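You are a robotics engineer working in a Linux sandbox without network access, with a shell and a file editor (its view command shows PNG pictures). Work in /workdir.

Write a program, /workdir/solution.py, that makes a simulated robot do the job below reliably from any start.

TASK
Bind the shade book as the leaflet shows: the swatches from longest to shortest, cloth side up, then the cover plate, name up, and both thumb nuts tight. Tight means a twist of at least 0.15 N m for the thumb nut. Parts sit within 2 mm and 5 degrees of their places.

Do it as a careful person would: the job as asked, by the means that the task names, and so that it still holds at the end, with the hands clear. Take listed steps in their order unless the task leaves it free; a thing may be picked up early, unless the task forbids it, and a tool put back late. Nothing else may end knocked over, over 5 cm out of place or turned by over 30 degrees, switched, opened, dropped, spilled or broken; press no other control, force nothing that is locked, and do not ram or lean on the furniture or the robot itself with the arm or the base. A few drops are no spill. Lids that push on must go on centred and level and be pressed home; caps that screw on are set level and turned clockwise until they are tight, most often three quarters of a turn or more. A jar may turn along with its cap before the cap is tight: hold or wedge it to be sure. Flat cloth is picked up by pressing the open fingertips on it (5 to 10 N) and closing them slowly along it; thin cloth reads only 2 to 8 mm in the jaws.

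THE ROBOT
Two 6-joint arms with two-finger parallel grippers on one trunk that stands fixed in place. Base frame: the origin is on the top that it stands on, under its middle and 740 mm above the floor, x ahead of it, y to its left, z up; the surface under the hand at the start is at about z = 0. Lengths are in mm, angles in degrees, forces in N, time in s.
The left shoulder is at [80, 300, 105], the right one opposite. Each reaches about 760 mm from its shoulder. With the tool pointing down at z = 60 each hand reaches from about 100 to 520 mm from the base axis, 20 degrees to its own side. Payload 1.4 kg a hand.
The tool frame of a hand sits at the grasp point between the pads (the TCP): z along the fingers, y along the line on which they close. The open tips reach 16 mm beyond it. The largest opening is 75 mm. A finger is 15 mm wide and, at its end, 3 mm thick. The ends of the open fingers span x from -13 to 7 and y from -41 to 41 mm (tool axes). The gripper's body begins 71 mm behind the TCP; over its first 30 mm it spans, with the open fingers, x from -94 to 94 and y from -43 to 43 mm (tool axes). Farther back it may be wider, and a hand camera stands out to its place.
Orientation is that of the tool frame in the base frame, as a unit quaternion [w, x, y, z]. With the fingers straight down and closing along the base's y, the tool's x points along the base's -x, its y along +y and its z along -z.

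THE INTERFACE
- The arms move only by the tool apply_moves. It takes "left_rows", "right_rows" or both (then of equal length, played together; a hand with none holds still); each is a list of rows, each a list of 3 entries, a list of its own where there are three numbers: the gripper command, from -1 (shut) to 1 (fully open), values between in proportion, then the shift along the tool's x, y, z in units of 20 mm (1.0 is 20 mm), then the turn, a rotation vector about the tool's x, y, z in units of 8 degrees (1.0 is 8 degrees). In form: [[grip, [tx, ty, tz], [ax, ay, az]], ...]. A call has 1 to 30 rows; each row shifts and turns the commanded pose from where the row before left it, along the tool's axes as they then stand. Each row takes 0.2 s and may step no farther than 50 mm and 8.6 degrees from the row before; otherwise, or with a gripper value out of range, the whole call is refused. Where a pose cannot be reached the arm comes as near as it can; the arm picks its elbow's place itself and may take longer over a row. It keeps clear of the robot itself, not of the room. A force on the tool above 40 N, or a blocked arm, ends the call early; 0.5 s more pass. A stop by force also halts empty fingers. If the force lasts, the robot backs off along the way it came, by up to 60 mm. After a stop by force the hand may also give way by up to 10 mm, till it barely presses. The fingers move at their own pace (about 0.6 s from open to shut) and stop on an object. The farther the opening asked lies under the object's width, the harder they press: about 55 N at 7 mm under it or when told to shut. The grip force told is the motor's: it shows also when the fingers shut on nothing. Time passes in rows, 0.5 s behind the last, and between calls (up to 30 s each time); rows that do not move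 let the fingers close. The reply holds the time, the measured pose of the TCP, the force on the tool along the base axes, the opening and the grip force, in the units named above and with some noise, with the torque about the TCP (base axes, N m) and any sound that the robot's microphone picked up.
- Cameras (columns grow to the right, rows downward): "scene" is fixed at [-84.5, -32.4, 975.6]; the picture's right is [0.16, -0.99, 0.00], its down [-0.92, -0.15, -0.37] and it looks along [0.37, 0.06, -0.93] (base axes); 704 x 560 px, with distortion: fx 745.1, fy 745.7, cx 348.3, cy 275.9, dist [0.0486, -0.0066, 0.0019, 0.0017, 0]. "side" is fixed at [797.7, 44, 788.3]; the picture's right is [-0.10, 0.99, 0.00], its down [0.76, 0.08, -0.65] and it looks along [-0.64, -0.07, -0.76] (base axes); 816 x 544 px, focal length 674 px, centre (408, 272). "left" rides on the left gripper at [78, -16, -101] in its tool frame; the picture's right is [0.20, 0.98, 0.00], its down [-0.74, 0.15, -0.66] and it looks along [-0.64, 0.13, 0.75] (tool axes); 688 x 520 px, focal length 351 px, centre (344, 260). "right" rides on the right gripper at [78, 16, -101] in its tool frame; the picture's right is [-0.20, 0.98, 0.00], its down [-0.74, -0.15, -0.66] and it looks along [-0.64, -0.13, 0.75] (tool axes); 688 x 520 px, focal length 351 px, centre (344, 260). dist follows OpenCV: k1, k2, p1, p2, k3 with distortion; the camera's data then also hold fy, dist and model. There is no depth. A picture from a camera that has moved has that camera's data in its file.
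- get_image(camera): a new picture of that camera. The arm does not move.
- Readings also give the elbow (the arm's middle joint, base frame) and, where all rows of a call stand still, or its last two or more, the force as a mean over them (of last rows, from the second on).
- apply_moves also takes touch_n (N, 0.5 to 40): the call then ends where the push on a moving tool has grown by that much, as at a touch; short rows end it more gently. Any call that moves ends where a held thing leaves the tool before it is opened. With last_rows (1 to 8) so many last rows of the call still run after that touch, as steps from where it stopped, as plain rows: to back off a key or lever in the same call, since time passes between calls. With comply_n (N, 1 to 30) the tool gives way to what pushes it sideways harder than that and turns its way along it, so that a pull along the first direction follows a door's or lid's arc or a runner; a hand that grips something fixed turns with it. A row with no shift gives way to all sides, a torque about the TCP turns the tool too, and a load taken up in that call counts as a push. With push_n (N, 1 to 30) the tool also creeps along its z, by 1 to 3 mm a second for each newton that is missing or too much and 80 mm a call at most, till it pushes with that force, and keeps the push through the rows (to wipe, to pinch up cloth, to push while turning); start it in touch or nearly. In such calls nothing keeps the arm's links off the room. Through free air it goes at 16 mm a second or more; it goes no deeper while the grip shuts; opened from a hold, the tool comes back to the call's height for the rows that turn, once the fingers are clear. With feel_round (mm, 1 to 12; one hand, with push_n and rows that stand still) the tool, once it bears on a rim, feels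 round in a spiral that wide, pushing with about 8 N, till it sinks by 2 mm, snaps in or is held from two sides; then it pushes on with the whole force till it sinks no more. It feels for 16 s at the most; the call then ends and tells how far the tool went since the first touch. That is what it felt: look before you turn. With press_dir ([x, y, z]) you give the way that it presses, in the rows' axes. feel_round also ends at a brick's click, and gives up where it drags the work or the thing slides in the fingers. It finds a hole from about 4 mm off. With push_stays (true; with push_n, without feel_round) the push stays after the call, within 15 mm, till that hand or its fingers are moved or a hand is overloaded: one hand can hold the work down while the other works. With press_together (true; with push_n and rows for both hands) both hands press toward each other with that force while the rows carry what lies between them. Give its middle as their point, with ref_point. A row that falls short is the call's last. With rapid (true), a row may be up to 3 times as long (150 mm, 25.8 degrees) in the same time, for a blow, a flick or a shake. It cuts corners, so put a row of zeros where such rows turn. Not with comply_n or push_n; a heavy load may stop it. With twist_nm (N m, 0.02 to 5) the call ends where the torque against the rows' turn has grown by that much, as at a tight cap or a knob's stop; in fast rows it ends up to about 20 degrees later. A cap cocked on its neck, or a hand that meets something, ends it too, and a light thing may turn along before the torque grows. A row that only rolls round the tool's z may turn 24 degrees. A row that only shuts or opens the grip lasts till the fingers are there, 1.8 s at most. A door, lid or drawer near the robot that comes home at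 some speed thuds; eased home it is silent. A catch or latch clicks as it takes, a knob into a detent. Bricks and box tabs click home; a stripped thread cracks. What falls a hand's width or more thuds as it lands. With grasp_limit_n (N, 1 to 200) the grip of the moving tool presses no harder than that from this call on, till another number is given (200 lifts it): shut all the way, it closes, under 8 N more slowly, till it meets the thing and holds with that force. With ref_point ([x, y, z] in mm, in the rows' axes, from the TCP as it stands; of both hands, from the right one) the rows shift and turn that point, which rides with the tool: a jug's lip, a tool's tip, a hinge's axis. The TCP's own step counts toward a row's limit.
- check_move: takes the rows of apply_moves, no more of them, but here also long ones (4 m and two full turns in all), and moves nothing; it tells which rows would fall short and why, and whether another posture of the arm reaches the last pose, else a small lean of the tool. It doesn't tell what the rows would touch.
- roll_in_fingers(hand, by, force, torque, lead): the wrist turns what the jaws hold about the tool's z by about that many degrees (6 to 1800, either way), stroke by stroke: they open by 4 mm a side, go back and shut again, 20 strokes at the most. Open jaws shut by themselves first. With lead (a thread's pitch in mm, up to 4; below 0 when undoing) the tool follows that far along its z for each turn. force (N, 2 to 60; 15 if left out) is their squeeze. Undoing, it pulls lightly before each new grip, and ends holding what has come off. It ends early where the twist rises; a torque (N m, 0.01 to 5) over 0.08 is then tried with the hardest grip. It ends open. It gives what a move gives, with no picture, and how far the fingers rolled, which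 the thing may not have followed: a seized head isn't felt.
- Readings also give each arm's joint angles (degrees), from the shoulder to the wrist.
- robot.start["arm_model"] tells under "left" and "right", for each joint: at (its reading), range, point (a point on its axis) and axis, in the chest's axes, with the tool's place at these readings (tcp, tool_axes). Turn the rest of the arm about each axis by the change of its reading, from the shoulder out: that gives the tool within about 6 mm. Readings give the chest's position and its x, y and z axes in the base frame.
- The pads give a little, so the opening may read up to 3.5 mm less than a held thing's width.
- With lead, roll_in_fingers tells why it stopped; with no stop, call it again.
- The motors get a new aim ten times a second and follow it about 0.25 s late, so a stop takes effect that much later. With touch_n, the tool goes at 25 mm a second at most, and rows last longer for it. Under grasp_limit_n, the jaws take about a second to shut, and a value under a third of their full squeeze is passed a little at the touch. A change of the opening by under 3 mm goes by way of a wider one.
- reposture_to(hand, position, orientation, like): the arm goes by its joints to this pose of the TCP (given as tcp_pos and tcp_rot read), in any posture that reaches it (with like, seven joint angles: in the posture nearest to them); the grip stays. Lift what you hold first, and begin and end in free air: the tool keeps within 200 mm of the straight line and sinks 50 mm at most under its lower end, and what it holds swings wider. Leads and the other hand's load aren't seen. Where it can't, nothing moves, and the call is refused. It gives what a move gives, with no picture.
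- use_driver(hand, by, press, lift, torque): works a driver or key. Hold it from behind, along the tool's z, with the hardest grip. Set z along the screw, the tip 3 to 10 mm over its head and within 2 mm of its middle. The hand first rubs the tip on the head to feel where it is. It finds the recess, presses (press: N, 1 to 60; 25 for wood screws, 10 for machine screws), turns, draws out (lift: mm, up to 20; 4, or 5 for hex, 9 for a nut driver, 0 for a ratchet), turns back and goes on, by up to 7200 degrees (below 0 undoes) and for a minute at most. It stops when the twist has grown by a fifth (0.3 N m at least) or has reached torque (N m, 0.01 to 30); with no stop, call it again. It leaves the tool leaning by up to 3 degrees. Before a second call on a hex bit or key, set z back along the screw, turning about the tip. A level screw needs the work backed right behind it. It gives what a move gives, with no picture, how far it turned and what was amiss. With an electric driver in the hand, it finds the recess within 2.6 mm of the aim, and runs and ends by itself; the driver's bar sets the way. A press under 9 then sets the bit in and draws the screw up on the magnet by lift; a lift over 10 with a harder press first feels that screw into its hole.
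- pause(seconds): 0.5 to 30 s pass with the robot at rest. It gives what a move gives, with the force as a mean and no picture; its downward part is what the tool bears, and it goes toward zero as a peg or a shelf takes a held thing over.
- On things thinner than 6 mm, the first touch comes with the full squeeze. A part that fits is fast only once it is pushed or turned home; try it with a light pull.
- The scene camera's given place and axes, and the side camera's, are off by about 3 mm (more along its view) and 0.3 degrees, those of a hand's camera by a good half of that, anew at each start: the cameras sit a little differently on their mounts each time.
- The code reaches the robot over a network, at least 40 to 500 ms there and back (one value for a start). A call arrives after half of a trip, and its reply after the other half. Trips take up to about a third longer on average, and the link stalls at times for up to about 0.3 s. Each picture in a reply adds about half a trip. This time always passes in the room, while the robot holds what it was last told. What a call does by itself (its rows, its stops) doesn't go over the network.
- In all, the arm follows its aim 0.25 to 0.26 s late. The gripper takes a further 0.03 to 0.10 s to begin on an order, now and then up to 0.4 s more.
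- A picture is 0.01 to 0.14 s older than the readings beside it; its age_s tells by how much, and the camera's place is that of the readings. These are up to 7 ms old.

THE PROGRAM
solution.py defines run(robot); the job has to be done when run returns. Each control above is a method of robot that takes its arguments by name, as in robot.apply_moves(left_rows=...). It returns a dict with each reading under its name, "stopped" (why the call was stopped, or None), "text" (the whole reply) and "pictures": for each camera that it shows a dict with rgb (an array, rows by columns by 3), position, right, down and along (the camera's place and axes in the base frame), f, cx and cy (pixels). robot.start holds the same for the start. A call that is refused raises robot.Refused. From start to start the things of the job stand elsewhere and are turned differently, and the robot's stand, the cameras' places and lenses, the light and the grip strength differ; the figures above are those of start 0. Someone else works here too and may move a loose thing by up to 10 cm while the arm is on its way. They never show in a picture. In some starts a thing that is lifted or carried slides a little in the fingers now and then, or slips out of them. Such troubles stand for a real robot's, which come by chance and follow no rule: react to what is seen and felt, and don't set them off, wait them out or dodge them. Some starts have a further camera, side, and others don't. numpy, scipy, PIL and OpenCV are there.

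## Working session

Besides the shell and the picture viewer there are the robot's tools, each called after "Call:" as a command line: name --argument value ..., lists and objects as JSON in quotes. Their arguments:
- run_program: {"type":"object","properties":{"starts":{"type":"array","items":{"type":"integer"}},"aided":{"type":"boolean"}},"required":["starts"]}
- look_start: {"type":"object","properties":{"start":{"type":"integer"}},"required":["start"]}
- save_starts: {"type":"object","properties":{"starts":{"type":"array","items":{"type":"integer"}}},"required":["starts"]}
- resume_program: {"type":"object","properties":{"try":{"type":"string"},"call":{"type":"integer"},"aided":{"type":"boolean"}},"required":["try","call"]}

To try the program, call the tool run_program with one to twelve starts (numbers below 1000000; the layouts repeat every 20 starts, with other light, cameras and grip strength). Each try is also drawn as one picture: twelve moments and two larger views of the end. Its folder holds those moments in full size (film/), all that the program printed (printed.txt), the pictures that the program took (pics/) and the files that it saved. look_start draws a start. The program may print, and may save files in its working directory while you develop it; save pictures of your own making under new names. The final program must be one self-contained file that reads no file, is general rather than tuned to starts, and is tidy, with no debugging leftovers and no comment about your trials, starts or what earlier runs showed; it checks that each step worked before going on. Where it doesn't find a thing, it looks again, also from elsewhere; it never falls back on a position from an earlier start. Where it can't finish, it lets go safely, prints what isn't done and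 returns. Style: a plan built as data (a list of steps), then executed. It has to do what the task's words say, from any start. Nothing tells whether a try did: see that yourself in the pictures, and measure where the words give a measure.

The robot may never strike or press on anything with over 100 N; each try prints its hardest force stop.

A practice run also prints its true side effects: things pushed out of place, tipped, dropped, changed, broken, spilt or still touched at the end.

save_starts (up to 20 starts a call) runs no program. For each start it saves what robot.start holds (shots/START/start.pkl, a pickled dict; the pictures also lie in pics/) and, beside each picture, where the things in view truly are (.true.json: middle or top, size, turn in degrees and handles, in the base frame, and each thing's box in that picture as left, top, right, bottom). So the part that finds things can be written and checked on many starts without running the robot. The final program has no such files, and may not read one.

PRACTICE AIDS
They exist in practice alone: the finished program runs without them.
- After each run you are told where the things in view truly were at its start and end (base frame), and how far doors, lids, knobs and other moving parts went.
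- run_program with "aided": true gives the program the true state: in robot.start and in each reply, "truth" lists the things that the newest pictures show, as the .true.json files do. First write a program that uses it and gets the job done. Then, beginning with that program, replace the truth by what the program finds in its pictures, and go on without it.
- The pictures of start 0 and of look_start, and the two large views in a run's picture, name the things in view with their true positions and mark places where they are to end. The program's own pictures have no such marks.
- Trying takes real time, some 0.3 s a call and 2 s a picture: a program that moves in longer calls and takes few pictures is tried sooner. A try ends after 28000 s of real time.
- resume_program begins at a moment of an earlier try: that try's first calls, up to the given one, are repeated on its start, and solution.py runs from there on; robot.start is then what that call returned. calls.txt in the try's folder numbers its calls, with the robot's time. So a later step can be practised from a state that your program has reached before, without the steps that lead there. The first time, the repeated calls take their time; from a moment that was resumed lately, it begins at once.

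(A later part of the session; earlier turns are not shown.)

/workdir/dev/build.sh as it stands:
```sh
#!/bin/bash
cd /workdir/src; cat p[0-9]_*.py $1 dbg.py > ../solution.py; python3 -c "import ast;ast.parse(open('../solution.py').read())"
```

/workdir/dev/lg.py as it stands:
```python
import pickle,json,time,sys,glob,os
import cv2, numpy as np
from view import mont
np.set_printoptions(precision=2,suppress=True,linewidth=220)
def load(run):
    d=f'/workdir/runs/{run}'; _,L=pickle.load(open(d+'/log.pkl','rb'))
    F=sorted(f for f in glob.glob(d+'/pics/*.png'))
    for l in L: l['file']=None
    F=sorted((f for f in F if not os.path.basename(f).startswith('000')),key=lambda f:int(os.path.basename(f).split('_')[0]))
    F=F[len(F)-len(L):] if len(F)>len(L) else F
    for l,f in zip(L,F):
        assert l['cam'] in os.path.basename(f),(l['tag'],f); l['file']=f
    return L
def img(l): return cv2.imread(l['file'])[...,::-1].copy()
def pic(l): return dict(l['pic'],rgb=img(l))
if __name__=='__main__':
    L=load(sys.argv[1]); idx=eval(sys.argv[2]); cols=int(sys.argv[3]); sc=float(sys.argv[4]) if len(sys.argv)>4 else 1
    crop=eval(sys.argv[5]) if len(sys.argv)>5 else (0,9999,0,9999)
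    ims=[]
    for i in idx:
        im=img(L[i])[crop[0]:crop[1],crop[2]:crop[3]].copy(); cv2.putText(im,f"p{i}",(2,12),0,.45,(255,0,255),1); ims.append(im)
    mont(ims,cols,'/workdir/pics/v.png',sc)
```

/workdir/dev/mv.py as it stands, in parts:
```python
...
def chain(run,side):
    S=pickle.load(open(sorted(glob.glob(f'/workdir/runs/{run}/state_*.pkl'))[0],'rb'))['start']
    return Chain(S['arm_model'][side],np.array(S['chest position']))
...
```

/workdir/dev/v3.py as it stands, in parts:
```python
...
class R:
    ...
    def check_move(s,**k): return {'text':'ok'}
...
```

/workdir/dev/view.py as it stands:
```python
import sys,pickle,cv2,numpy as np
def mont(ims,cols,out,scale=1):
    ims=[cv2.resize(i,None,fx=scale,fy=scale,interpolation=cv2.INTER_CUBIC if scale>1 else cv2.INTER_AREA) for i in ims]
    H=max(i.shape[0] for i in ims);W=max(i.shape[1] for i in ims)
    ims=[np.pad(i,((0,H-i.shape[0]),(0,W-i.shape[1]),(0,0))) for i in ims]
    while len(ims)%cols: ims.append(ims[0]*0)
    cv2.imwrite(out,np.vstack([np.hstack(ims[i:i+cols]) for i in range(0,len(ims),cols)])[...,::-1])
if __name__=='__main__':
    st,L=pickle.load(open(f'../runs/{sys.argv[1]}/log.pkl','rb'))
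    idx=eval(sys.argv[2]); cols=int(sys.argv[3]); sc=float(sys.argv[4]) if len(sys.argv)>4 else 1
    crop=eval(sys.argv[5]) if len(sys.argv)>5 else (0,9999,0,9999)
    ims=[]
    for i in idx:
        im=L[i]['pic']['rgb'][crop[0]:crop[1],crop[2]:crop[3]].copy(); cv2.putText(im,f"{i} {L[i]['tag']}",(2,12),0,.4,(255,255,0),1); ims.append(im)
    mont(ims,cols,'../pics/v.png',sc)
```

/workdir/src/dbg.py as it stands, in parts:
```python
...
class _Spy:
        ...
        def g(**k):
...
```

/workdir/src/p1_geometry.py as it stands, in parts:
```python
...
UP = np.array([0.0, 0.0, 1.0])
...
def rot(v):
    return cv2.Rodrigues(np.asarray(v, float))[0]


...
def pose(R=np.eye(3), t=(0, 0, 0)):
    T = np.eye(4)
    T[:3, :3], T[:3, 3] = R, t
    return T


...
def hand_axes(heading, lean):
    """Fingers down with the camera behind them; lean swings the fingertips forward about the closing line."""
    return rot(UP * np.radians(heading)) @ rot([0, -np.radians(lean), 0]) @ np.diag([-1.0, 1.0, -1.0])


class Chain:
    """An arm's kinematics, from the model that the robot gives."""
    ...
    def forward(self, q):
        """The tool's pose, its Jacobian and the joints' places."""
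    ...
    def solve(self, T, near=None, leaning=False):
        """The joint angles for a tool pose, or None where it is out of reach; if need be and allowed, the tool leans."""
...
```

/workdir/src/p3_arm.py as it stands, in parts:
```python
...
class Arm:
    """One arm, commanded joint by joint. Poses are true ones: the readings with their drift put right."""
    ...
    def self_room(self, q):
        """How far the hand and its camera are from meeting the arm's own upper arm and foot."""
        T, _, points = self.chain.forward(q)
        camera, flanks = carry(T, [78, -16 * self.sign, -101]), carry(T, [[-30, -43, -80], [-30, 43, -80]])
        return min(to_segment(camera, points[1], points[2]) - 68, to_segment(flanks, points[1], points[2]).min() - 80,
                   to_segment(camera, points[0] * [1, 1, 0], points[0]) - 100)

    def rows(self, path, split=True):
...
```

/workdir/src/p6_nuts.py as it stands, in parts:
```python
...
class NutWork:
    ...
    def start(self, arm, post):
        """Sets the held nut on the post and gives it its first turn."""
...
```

View /workdir/pics/a.png

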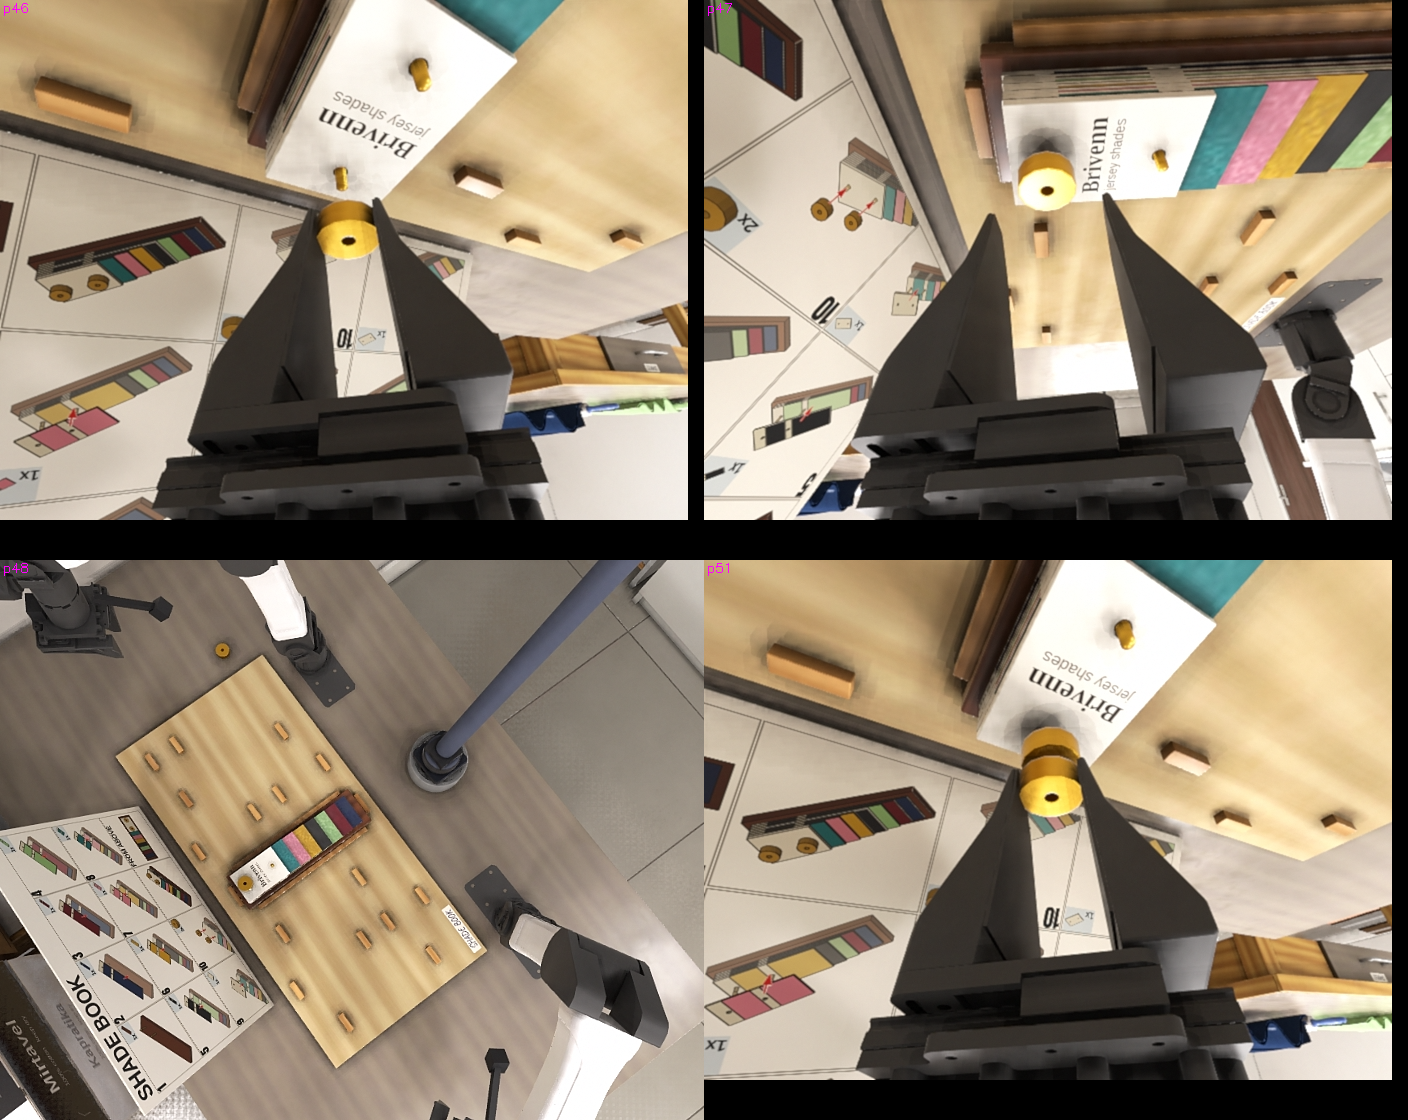

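View /workdir/pics/b.png

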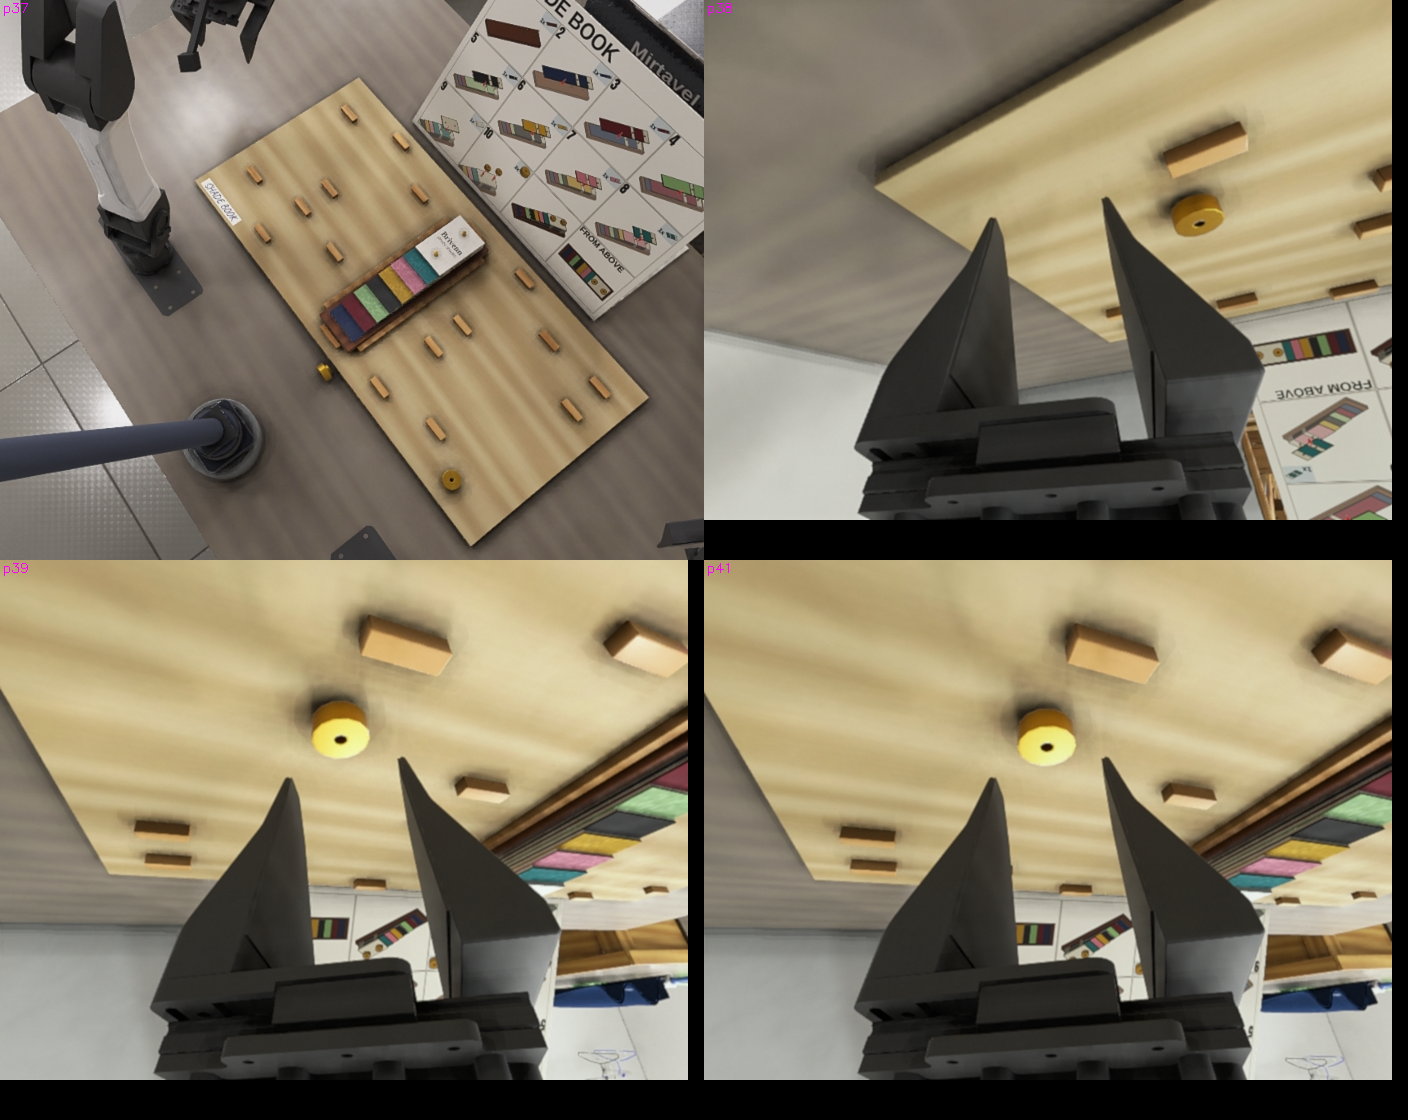

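View /workdir/pics/c.png

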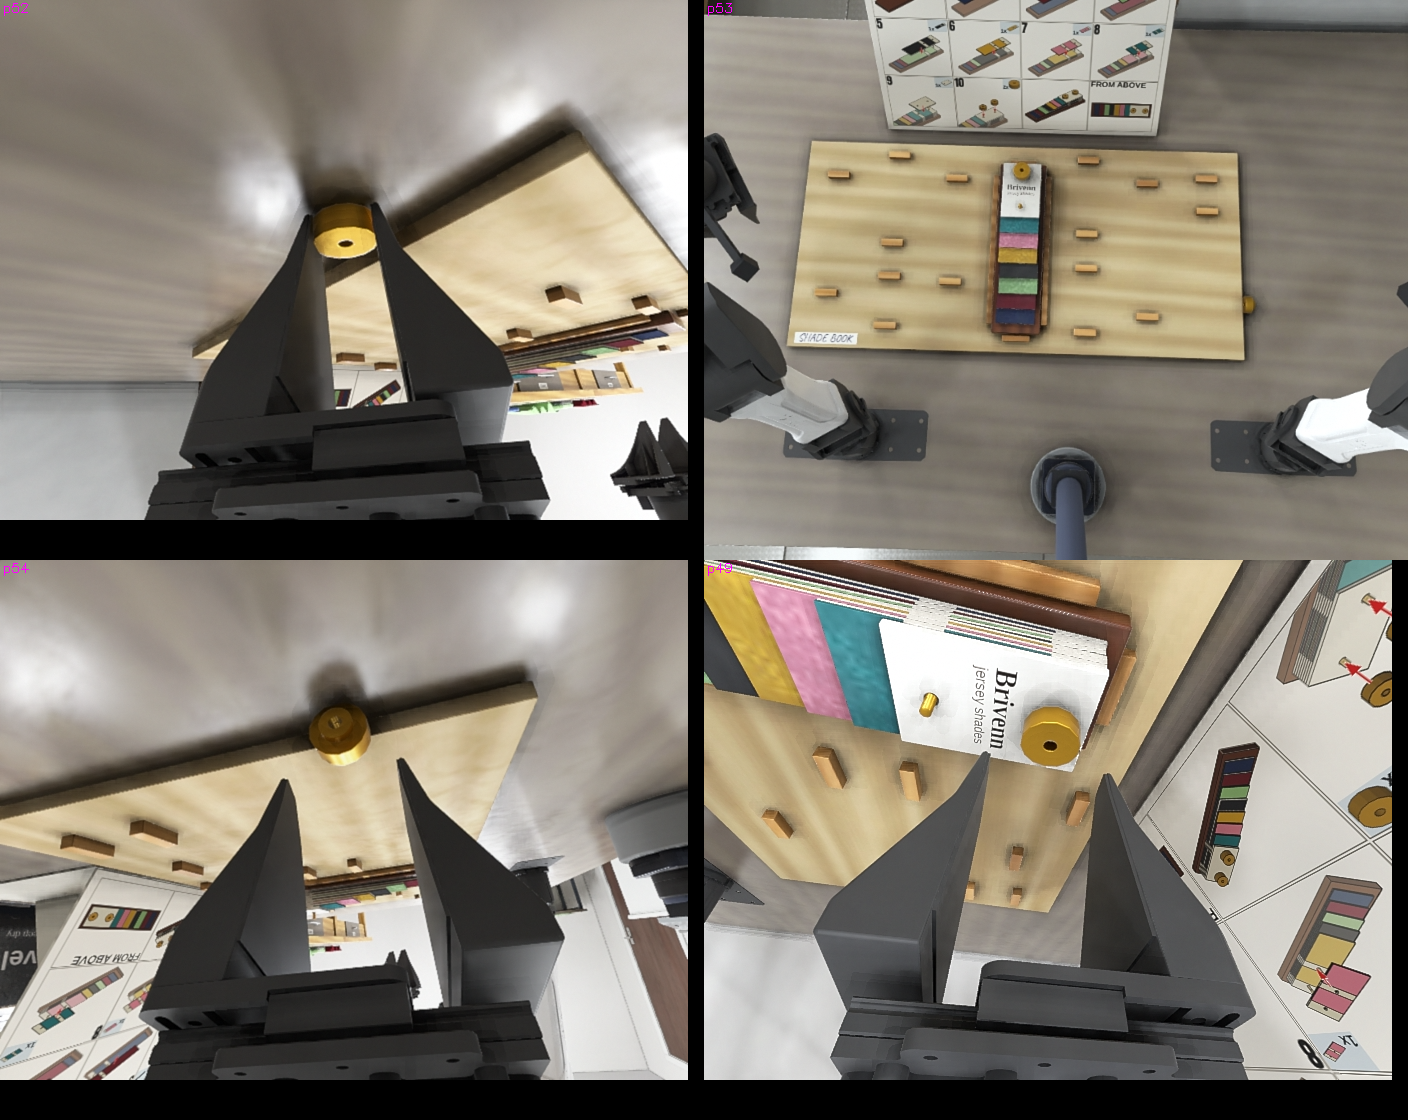

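View /workdir/pics/d.png

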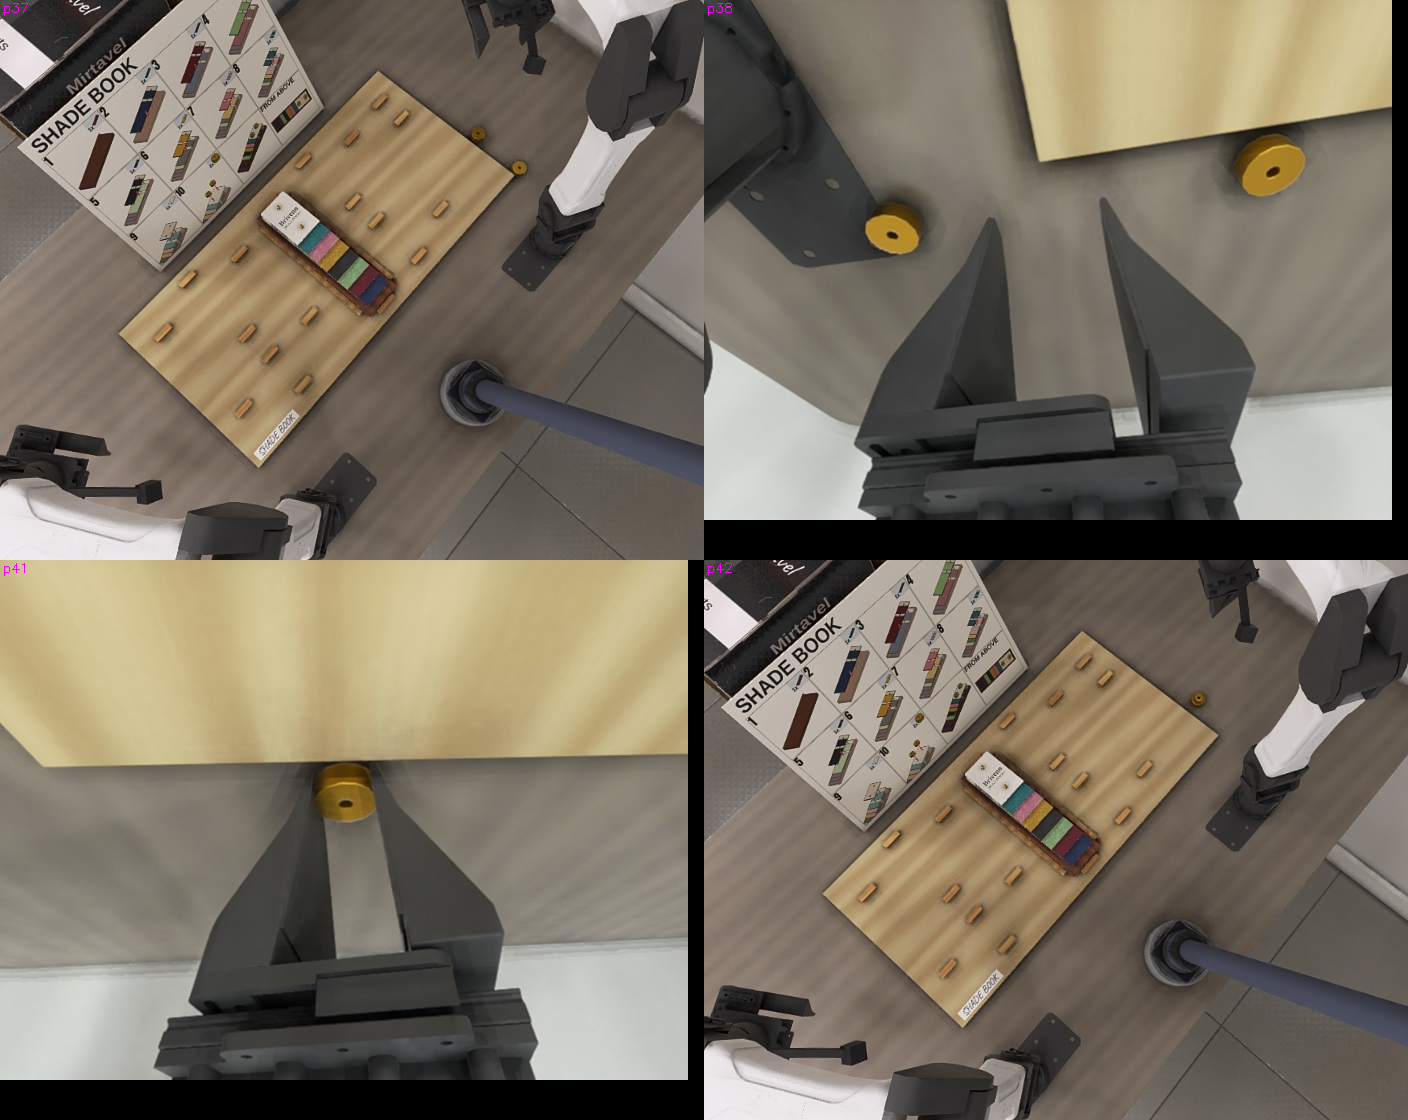

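```bash
cd /workdir/dev; cat off.py; cat v3.py; python3 -c "
import pickle,numpy as np
d=pickle.load(open('../shots/4/start.pkl','rb'))
for k,v in d['arm_model']['right'].items(): print(k,v)
print(d['chest position'])
"; ls; awk '/bind., .cover/{f=1} f' ../runs/013_start44/out.txt | cut -c1-200 | sed -n 32,42p
```

```text
from lg import *
exec(''.join(open(f).read() for f in sorted(glob.glob('/workdir/src/p[0-9]_*.py'))))
def note(*a): print(*[round(float(x),2) if isinstance(x,float) else x for x in a])
def overlay(v,bodies,used,k=1):
    im=cv2.resize(v.rgb.astype(np.uint8),None,fx=k,fy=k,interpolation=cv2.INTER_CUBIC)
    for b in used:
        E=visible_edges(v,b,bodies)
        if len(E):
            U,N,W=find_edges(v,b,E,3); u=v.project(carry(b.T,E[:,:3])); r=np.abs(((u-U)*N).sum(1))
            for p,w,rr in zip(u,W,r): cv2.circle(im,tuple(((p+.5)*k-.5).round().astype(int).tolist()),1,(0,255,0) if w>.2 and rr<1.1 else (255,0,0),-1)
    return im
from off import *
def checkpoint(*a): pass
class R:
    Refused=KeyError
    def get_image(s,camera): return s.start
    def check_move(s,**k): return {'text':'ok'}
Arm.park=lambda s,b=0:None
for s in eval(sys.argv[1]):
    r=R(); r.start=pickle.load(open(f'../shots/{s}/start.pkl','rb')); j=Job(r); t=time.time(); j.scene.survey()
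    for p in j.scene.plates.values():
        if p in j.scene.known: j.plates.grasp(p)
        p.T=j.plates.seat(p); j.scene.stack.append(p)
    print(time.time()-t)
    for post in POSTS: sw=j.nuts.sweeps(post)
    print(time.time()-t)
at [0.65, 25.87, 0.0, 73.72, 81.54, 89.37, 0.94]
range [[-148.0, 173.0], [-88.0, 118.0], [0.0, 0.0], [2.0, 175.0], [-88.0, 88.0], [2.0, 178.0], [-118.0, 118.0]]
point [[60.0, -300.0, -40.9], [80.0, -299.7, 0.0], [80.0, -299.7, 0.0], [195.2, -298.4, 237.6], [446.7, -295.6, 255.9], [484.8, -295.1, 181.2], [444.6, -295.2, 146.7]]
axis [[0.0, 0.0, 1.0], [-0.0114, 0.9999, 0.0], [0.0, 0.0, 0.0], [-0.0114, 0.9999, 0.0], [-0.0114, 0.9999, 0.0], [-0.9997, -0.0114, 0.0197], [-0.0198, 0.0107, -0.9997]]
slides [False, False, False, False, False, False, False]
tcp [398.0, -293.6, 16.6]
tool_axes [[-0.9998, 0.005, 0.0199], [0.0053, 0.9999, 0.0106], [-0.0198, 0.0107, -0.9997]]
[0.1, 0.0, 105.3]
build.sh
cam.py
e1.py
e2.py
e3.py
e4.py
e5.py
e6.py
e7.py
e8.py
e9.py
kin.py
lg.py
mot.py
mv.py
off.py
pnp.pkl
t1.py
t10.py
t11.py
t12.py
t13.py
t2.py
t3.py
t4.py
t5.py
t6.py
t7.py
t8.py
t9.py
u1.py
u2.py
u3.py
u4.py
u5.py
u6.py
u7.py
v1.py
v2.py
v3.py
view.py
vis.py
[201|p42|414s] nut spot [ 249.3  -380.83    9.  ] 381.38
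[202|p42|414s] grasp 7.12 right [ 246.03 -378.26   18.75] 15.0 -38.14 42.0 True 0.0
[203|p42|422s] resync [ 0.47  1.62 -1.35 -0.85 -0.6  -1.31]
[206|p43|426s]   look r  [ 245.6 -377.    48. ] d [0.5 1.5 0.3] [ 0.2 -0.   0.1] sd [0.86 0.29 0.58] boa95/98
[206|p43|426s] nut [ 250.57 -382.31    4.92] 179.98 -143.76
[206|p43|426s] TROUBLE fasten ('far',) no hand can get at the nut
[207|p43|431s] CHECKPOINT 207 clear
[207|p43|431s] sweeps far [('right', 15, 120), ('right', 20, 120), ('right', 25, 120), ('right', 30, 120), ('left', 25, 100), ('left', 30, 120)]
[208|p44|431s] nut spot [ 249.1  -380.51    9.  ] 392.36
[209|p44|431s] grasp 8.0 right [ 246.6  -377.18   18.75] 15.0 -53.08 42.0 True 0.0
[211|p45|439s]   look r  [ 245.  -375.6   47.7] d [-0.   0.7 -0.4] [0.  0.1 0.1] sd [0.24 0.49 0.84] boa49/49
```

```bash
cd /workdir; python3 -c "
import json
for s in range(20):
    t=json.load(open(f'shots/{s}/pics/000_scene.true.json'))['things']
    print(s,[(x['name'][-5:],[int(c) for c in x['centre']],round(x['tilt']) if x['name']=='thumb nut' else round(x['yaw'])) for x in t if x['name'] in('thumb nut','shade book board')])
"; grep -h "thumb nut" runs/01[01]*/*.txt | head -5; ls runs/013_start44
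```

```text
0 [('b nut', [132, -217, 18], 0), ('b nut', [282, -314, 12], 90), ('board', [290, 30, 10], -90)]
1 [('b nut', [270, -364, 7], 0), ('b nut', [184, -398, 7], 0), ('board', [290, -20, 10], -90)]
2 [('b nut', [401, -294, 7], 0), ('b nut', [254, -276, 7], 0), ('board', [340, 80, 10], -90)]
3 [('b nut', [197, -362, 9], 18), ('b nut', [334, -397, 7], 0), ('board', [340, -20, 10], -90)]
4 [('b nut', [182, -365, 7], 0), ('b nut', [279, -370, 7], 0), ('board', [340, -20, 10], -90)]
5 [('b nut', [161, -198, 7], 0), ('b nut', [158, -257, 7], 0), ('board', [340, 80, 10], -90)]
6 [('b nut', [208, -395, 7], 0), ('b nut', [154, -143, 7], 0), ('board', [340, -20, 10], -90)]
7 [('b nut', [164, -6, 12], 90), ('b nut', [211, -223, 18], 0), ('board', [340, 30, 10], -90)]
8 [('b nut', [258, -219, 18], 0), ('b nut', [317, -268, 7], 0), ('board', [340, 80, 10], -90)]
9 [('b nut', [165, -54, 7], 0), ('b nut', [273, -385, 7], 0), ('board', [340, -20, 10], -90)]
10 [('b nut', [195, -226, 18], 0), ('b nut', [143, -77, 7], 0), ('board', [340, 80, 10], -90)]
11 [('b nut', [161, -107, 7], 0), ('b nut', [323, -294, 18], 0), ('board', [340, -20, 10], -90)]
12 [('b nut', [261, -269, 7], 0), ('b nut', [150, -168, 7], 0), ('board', [340, 80, 10], -90)]
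13 [('b nut', [148, -163, 7], 0), ('b nut', [137, -314, 7], 0), ('board', [340, -20, 10], -90)]
14 [('b nut', [220, -396, 7], 0), ('b nut', [151, -304, 7], 0), ('board', [340, -20, 10], -90)]
15 [('b nut', [461, -384, 7], 0), ('b nut', [146, -228, 7], 0), ('board', [340, -20, 10], -90)]
16 [('b nut', [339, -244, 18], 0), ('b nut', [249, -310, 9], 30), ('board', [340, 30, 10], -90)]
17 [('b nut', [227, -392, 7], 0), ('b nut', [146, -322, 7], 0), ('board', [340, -20, 10], -90)]
18 [('b nut', [171, -375, 7], 0), ('b nut', [475, -362, 9], 24), ('board', [340, -20, 10], -90)]
19 [('b nut', [185, -214, 18], 0), ('b nut', [315, -259, 11], 51), ('board', [340, 80, 10], -90)]
calls.txt
film
film.png
log.pkl
out.txt
pics
printed.txt
solution.py
state_103.pkl
state_122.pkl
state_145.pkl
state_171.pkl
state_189.pkl
state_200.pkl
state_207.pkl
state_212.pkl
state_217.pkl
state_22.pkl
state_222.pkl
state_227.pkl
state_232.pkl
state_3.pkl
state_45.pkl
state_62.pkl
state_79.pkl
```

```bash
cd /workdir/dev; cat > e10.py <<'E'

def run(robot):
    import pickle
    arm=Arm(robot,'right',robot.start); rng=np.random.default_rng(int(robot.start['right_tcp_pos'][2]*1000)); out=[]
    robot=robot.r
    while len(out)<1100:
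        r,az,z=rng.uniform(45,200),rng.uniform(-100,100),rng.uniform(8,60) if rng.random()<.7 else rng.uniform(60,130)
        d=rng.uniform(0,2*np.pi); R=rot(np.array([np.cos(d),np.sin(d),0])*np.radians(55*np.sqrt(rng.random())))@hand_axes(az+rng.uniform(-135,135),0)
        T=pose(R,(*(arm.chain.foot+r*np.array([np.cos(np.radians(az)),np.sin(np.radians(az))])),z))
        q=arm.chain.solve(T)
        if q is None or q[2]<np.radians(45): continue
        s=arm.self_room(q)
        if abs(s-5)>45 and rng.random()>.15: continue
        path=[arm.joints+(q-arm.joints)*k for k in (.25,.5,.75,1)]
        try: t=robot.check_move(right_rows=arm.rows(path,False))['text']
        except robot.Refused as e: t='REF '+str(e)
        out.append((q,T,s,t))
    pickle.dump((robot.start['arm_model'],robot.start['chest position'],out),open('probe.pkl','wb'))
E
./build.sh ../dev/e10.py
```

```text
(no output)
```

Call:
run_program --starts '[4,24,44,13]' --aided true

```text
start 4: the program ran to its end; ended at 248 s after 1100 calls; force stops 0; side effects: none; picture: runs/014_start4/film.png
truly, at the start (base frame, mm): blue swatch middle [337.0, -210.0, 22.0], turned -90.0 degrees; red swatch middle [348.0, 260.0, 22.0], turned -90.0 degrees; green swatch middle [359.0, 80.0, 22.0], turned -90.0 degrees; black swatch middle [405.0, 170.0, 22.0], turned -90.0 degrees; yellow swatch middle [416.0, -120.0, 22.0], turned -90.0 degrees; pink swatch middle [256.0, -120.0, 22.0], turned -90.0 degrees; teal swatch middle [247.0, 170.0, 22.0], turned -90.0 degrees; cover plate middle [424.0, -300.0, 22.0], turned -90.0 degrees; thumb nut middle [182.0, -365.0, 7.0], turned -58.0 degrees; thumb nut middle [279.0, -370.0, 7.0], turned -141.0 degrees; shade book back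 middle [335.0, -20.0, 34.0], turned -90.0 degrees; shade book board middle [340.0, -20.0, 10.0], turned -90.0 degrees; shade book leaflet middle [623.0, -19.0, 133.0], turned -90.0 degrees
truly, at the end (base frame, mm): blue swatch middle [337.0, -210.0, 22.0], turned -90.0 degrees; red swatch middle [348.0, 260.0, 22.0], turned -90.0 degrees; green swatch middle [359.0, 80.0, 22.0], turned -90.0 degrees; black swatch middle [405.0, 170.0, 22.0], turned -90.0 degrees; yellow swatch middle [416.0, -120.0, 22.0], turned -90.0 degrees; pink swatch middle [256.0, -120.0, 22.0], turned -90.0 degrees; teal swatch middle [247.0, 170.0, 22.0], turned -90.0 degrees; cover plate middle [424.0, -300.0, 22.0], turned -90.0 degrees; thumb nut middle [182.0, -365.0, 7.0], turned -58.0 degrees; thumb nut middle [279.0, -370.0, 7.0], turned -141.0 degrees; shade book back middle [335.0, -20.0, 34.0], turned -90.0 degrees; shade book board middle [340.0, -20.0, 10.0], turned -90.0 degrees; shade book leaflet middle [623.0, -19.0, 133.0], turned -90.0 degrees

start 24: the program ran to its end; ended at 198 s after 1100 calls; force stops 0; side effects: none; picture: runs/014_start24/film.png
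truly, at the start (base frame, mm): blue swatch middle [337.0, -210.0, 22.0], turned -90.0 degrees; red swatch middle [348.0, 260.0, 22.0], turned -90.0 degrees; green swatch middle [359.0, 80.0, 22.0], turned -90.0 degrees; black swatch middle [405.0, 170.0, 22.0], turned -90.0 degrees; yellow swatch middle [416.0, -120.0, 22.0], turned -90.0 degrees; pink swatch middle [256.0, -120.0, 22.0], turned -90.0 degrees; teal swatch middle [247.0, 170.0, 22.0], turned -90.0 degrees; cover plate middle [424.0, -300.0, 22.0], turned -90.0 degrees; thumb nut middle [182.0, -365.0, 7.0], turned -58.0 degrees; thumb nut middle [279.0, -370.0, 7.0], turned -141.0 degrees; shade book back middle [335.0, -20.0, 34.0], turned -90.0 degrees; shade book board middle [340.0, -20.0, 10.0], turned -90.0 degrees; shade book leaflet middle [623.0, -19.0, 133.0], turned -90.0 degrees
truly, at the end (base frame, mm): blue swatch middle [337.0, -210.0, 22.0], turned -90.0 degrees; red swatch middle [348.0, 260.0, 22.0], turned -90.0 degrees; green swatch middle [359.0, 80.0, 22.0], turned -90.0 degrees; black swatch middle [405.0, 170.0, 22.0], turned -90.0 degrees; yellow swatch middle [416.0, -120.0, 22.0], turned -90.0 degrees; pink swatch middle [256.0, -120.0, 22.0], turned -90.0 degrees; teal swatch middle [247.0, 170.0, 22.0], turned -90.0 degrees; cover plate middle [424.0, -300.0, 22.0], turned -90.0 degrees; thumb nut middle [182.0, -365.0, 7.0], turned -58.0 degrees; thumb nut middle [279.0, -370.0, 7.0], turned -141.0 degrees; shade book back middle [335.0, -20.0, 34.0], turned -90.0 degrees; shade book board middle [340.0, -20.0, 10.0], turned -90.0 degrees; shade book leaflet middle [623.0, -19.0, 133.0], turned -90.0 degrees

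start 44: the program ran to its end; ended at 354 s after 1100 calls; force stops 0; side effects: none; picture: runs/014_start44/film.png
truly, at the start (base frame, mm): blue swatch middle [337.0, -210.0, 22.0], turned -90.0 degrees; red swatch middle [348.0, 260.0, 22.0], turned -90.0 degrees; green swatch middle [359.0, 80.0, 22.0], turned -90.0 degrees; black swatch middle [405.0, 170.0, 22.0], turned -90.0 degrees; yellow swatch middle [416.0, -120.0, 22.0], turned -90.0 degrees; pink swatch middle [256.0, -120.0, 22.0], turned -90.0 degrees; teal swatch middle [247.0, 170.0, 22.0], turned -90.0 degrees; cover plate middle [424.0, -300.0, 22.0], turned -90.0 degrees; thumb nut middle [182.0, -365.0, 7.0], turned -58.0 degrees; thumb nut middle [279.0, -370.0, 7.0], turned -141.0 degrees; shade book back middle [335.0, -20.0, 34.0], turned -90.0 degrees; shade book board middle [340.0, -20.0, 10.0], turned -90.0 degrees; shade book leaflet middle [623.0, -19.0, 133.0], turned -90.0 degrees
truly, at the end (base frame, mm): blue swatch middle [337.0, -210.0, 22.0], turned -90.0 degrees; red swatch middle [348.0, 260.0, 22.0], turned -90.0 degrees; green swatch middle [359.0, 80.0, 22.0], turned -90.0 degrees; black swatch middle [405.0, 170.0, 22.0], turned -90.0 degrees; yellow swatch middle [416.0, -120.0, 22.0], turned -90.0 degrees; pink swatch middle [256.0, -120.0, 22.0], turned -90.0 degrees; teal swatch middle [247.0, 170.0, 22.0], turned -90.0 degrees; cover plate middle [424.0, -300.0, 22.0], turned -90.0 degrees; thumb nut middle [182.0, -365.0, 7.0], turned -58.0 degrees; thumb nut middle [279.0, -370.0, 7.0], turned -141.0 degrees; shade book back middle [335.0, -20.0, 34.0], turned -90.0 degrees; shade book board middle [340.0, -20.0, 10.0], turned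 -90.0 degrees; shade book leaflet middle [623.0, -19.0, 133.0], turned -90.0 degrees

start 13: the program ran to its end; ended at 86 s after 1100 calls; force stops 0; side effects: none; picture: runs/014_start13/film.png
truly, at the start (base frame, mm): blue swatch middle [337.0, -210.0, 22.0], turned -90.0 degrees; red swatch middle [348.0, 260.0, 22.0], turned -90.0 degrees; green swatch middle [359.0, 80.0, 22.0], turned -90.0 degrees; black swatch middle [405.0, 170.0, 22.0], turned -90.0 degrees; yellow swatch middle [416.0, -120.0, 22.0], turned -90.0 degrees; pink swatch middle [256.0, -120.0, 22.0], turned -90.0 degrees; teal swatch middle [247.0, 170.0, 22.0], turned -90.0 degrees; cover plate middle [424.0, -300.0, 22.0], turned -90.0 degrees; thumb nut middle [148.0, -163.0, 7.0], turned 9.0 degrees; thumb nut middle [137.0, -314.0, 7.0], turned 147.0 degrees; shade book back middle [335.0, -20.0, 34.0], turned -90.0 degrees; shade book board middle [340.0, -20.0, 10.0], turned -90.0 degrees; shade book leaflet middle [615.0, -39.0, 133.0], turned -91.0 degrees
truly, at the end (base frame, mm): blue swatch middle [337.0, -210.0, 22.0], turned -90.0 degrees; red swatch middle [348.0, 260.0, 22.0], turned -90.0 degrees; green swatch middle [359.0, 80.0, 22.0], turned -90.0 degrees; black swatch middle [405.0, 170.0, 22.0], turned -90.0 degrees; yellow swatch middle [416.0, -120.0, 22.0], turned -90.0 degrees; pink swatch middle [256.0, -120.0, 22.0], turned -90.0 degrees; teal swatch middle [247.0, 170.0, 22.0], turned -90.0 degrees; cover plate middle [424.0, -300.0, 22.0], turned -90.0 degrees; thumb nut middle [148.0, -163.0, 7.0], turned 9.0 degrees; thumb nut middle [137.0, -314.0, 7.0], turned 147.0 degrees; shade book back middle [335.0, -20.0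, 34.0], turned -90.0 degrees; shade book board middle [340.0, -20.0, 10.0], turned -90.0 degrees; shade book leaflet middle [615.0, -39.0, 133.0], turned -91.0 degrees
```

```bash
cd /workdir/dev; cat > w1.py <<'E'
from off import *
import re,collections
D=[]
for d in glob.glob('../runs/014_*'):
    m,c,out=pickle.load(open(d+'/probe.pkl','rb')); ch=Chain(m['right'],np.array(c))
    for q,T,s,t in out:
        mm=re.search(r'short: row ([\d, ]+) \(row (\d+): (.*?); short by ([\d.]+) mm and ([\d.]+)',t)
        if mm: rows=[int(x) for x in mm[1].split(',')]; D.append((q,T,s,4 in rows,mm[3],int(mm[2]),float(mm[4]),float(mm[5]),ch))
        else: D.append((q,T,s,False,t[:60],0,0,0,ch))
if __name__=='__main__':
    print(collections.Counter((d[3],d[4],d[5]) for d in D).most_common(12))
    s=np.array([d[2] for d in D]); b=np.array([d[3] for d in D])
    for lo in range(-50,60,5):
        k=(s>=lo)&(s<lo+5); print(lo,k.sum(),b[k].mean().round(2) if k.any() else '')
E
python3 w1.py; python3 lg.py 013_start44 "[38,40]" 2 1; ls ../runs/013_start44/film | head -20
```

```text
[((True, "the arm would meet the robot's body", 4), 2251), ((False, 'every row is in reach', 0), 1822), ((True, "the arm would meet the robot's body", 3), 324), ((True, "the arm would meet the robot's body", 2), 3)]
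-50 29 1.0
-45 28 1.0
-40 220 1.0
-35 284 1.0
-30 238 1.0
-25 275 0.99
-20 254 0.89
-15 275 0.87
-10 254 0.77
-5 255 0.62
0 246 0.52
5 252 0.45
10 248 0.37
15 240 0.24
20 225 0.27
25 224 0.23
30 195 0.24
35 171 0.2
40 183 0.13
45 144 0.15
50 25 0.12
55 24 0.12
00_0s.png
01_21s.png
02_51s.png
03_79s.png
04_109s.png
05_140s.png
06_192s.png
07_243s.png
08_309s.png
09_392s.png
10_445s.png
11_493s.png
```

```bash
cd /workdir/dev; cat > w2.py <<'E'
from w1 import *
from scipy.optimize import least_squares
T=np.array([d[1] for d in D]); y=np.array([d[3] for d in D]); P=np.array([d[8].forward(d[0])[2] for d in D])
az=np.arctan2(P[:,1,1]-P[:,0,1],P[:,1,0]-P[:,0,0]); Q=np.array([d[0] for d in D])
side=np.stack([-np.sin(Q[:,0]),np.cos(Q[:,0]),0*az],1)
def seg(X,a,b):
    d=(b-a)[:,None]; t=np.clip(((X-a[:,None])*d).sum(-1)/(d*d).sum(-1),0,1); return np.linalg.norm(X-a[:,None]-t[...,None]*d,axis=-1)
def dist(p,K):
    S=p[:4*K].reshape(K,4); g=p[4*K:]
    X=np.einsum('nij,kj->nki',T[:,:3,:3],S[:,:3])+T[:,None,:3,3]
    foot=P[:,0]*[1,1,0]
    d=[seg(X,foot-UP*20,foot+UP*g[0])-g[1], seg(X,P[:,1]-side*g[2],P[:,1]+side*g[2])-g[3], seg(X,P[:,1],P[:,2])-40]
    return np.stack(d,-1)-S[None,:,3:4]
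def score(p,K,soft=2.):
    d=dist(p,K).reshape(len(T),-1); m=d.min(1); return m-soft*np.log(np.exp(-(d-m[:,None])/soft).sum(1)) if soft else m
S0=[(78,16,-101,25),(60,16,-120,20),(-30,-43,-80,30),(-30,43,-80,30),(-70,-43,-70,20),(-70,43,-70,20),(-45,0,-120,30),(0,35,5,8),(0,-35,5,8),(-30,45,-35,15),(-30,-45,-35,15),(-60,0,-170,30)]
K=len(S0); p0=np.r_[np.ravel(S0),60,45,20,40].astype(float); p=p0.copy()
for tau in (8,4,2):
    f=lambda p:np.r_[np.sqrt(2*np.logaddexp(0,np.where(y,1,-1)*score(p,K,tau/2)/tau)),(p-p0)/40]
    p=least_squares(f,p,max_nfev=40,x_scale=10).x
    s=score(p,K,0); print(tau,((s<0)!=y).mean())
print(p[:4*K].reshape(K,4).round(),p[4*K:].round())
d=dist(p,K); k=d.reshape(len(T),-1).argmin(1); near=np.abs(s)<10
print(np.bincount(k[near],minlength=3*K).reshape(K,3))
for lo in range(-14,16,2):
    k=(s>=lo)&(s<lo+2); print(lo,k.sum(),y[k].mean().round(2) if k.any() else '')
print('far misses',[(round(v),) for v in s[(s>14)&y]])
pickle.dump(p,open('w2.pkl','wb'))
E
time python3 w2.py
```

```text
8 0.1190909090909091
4 0.12295454545454546
2 0.1275
[[  79.   21. -113.   26.]
 [  49.   12. -137.   13.]
 [  28.  -89.  -62.  -10.]
 [  -5.   40.  -35.   31.]
 [-107.  -23.  -67.   55.]
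 [-129.   75.  -67.   16.]
 [ -73.  -24. -122.   32.]
 [   3.  113.   88.  -39.]
 [  19.  -37.   19.    1.]
 [ -58.  136.   16.  -36.]
 [ -28. -117.  -29.  -19.]
 [ -43.   12. -257.   88.]] [60. 65. 27. 28.]
[[ 45  64 265]
 [  1   4   0]
 [ 76  26  50]
 [132  17  28]
 [ 16   3   5]
 [ 29   8   4]
 [  0   1   4]
 [ 48   0   0]
 [123   0   2]
 [ 56   0   2]
 [ 58   5  36]
 [  0   0  46]]
-14 132 0.91
-12 132 0.83
-10 120 0.77
-8 125 0.66
-6 114 0.65
-4 103 0.65
-2 136 0.52
0 115 0.39
2 136 0.32
4 120 0.35
6 82 0.28
8 103 0.14
10 97 0.19
12 78 0.15
14 81 0.12
far misses [(16,), (29,), (30,), (17,), (25,), (16,), (35,), (26,), (19,), (17,), (23,), (49,), (35,), (26,), (17,), (35,), (16,), (50,), (35,), (16,), (22,), (29,), (16,), (21,), (19,), (44,), (23,), (19,), (21,), (21,), (18,), (27,), (16,), (17,), (17,), (15,), (37,), (16,), (29,), (30,), (17,), (25,), (16,), (35,), (26,), (19,), (17,), (23,), (49,), (35,), (26,), (17,), (18,), (35,), (17,), (50,), (35,), (35,), (25,), (24,), (20,), (16,), (19,), (22,), (32,), (50,), (21,), (17,), (37,), (18,), (17,), (44,), (17,), (14,), (14,), (31,), (15,), (39,), (19,), (19,), (17,), (16,), (20,), (20,)]
real	2m56.424s
user	2m47.389s
sys	0m13.085s
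```

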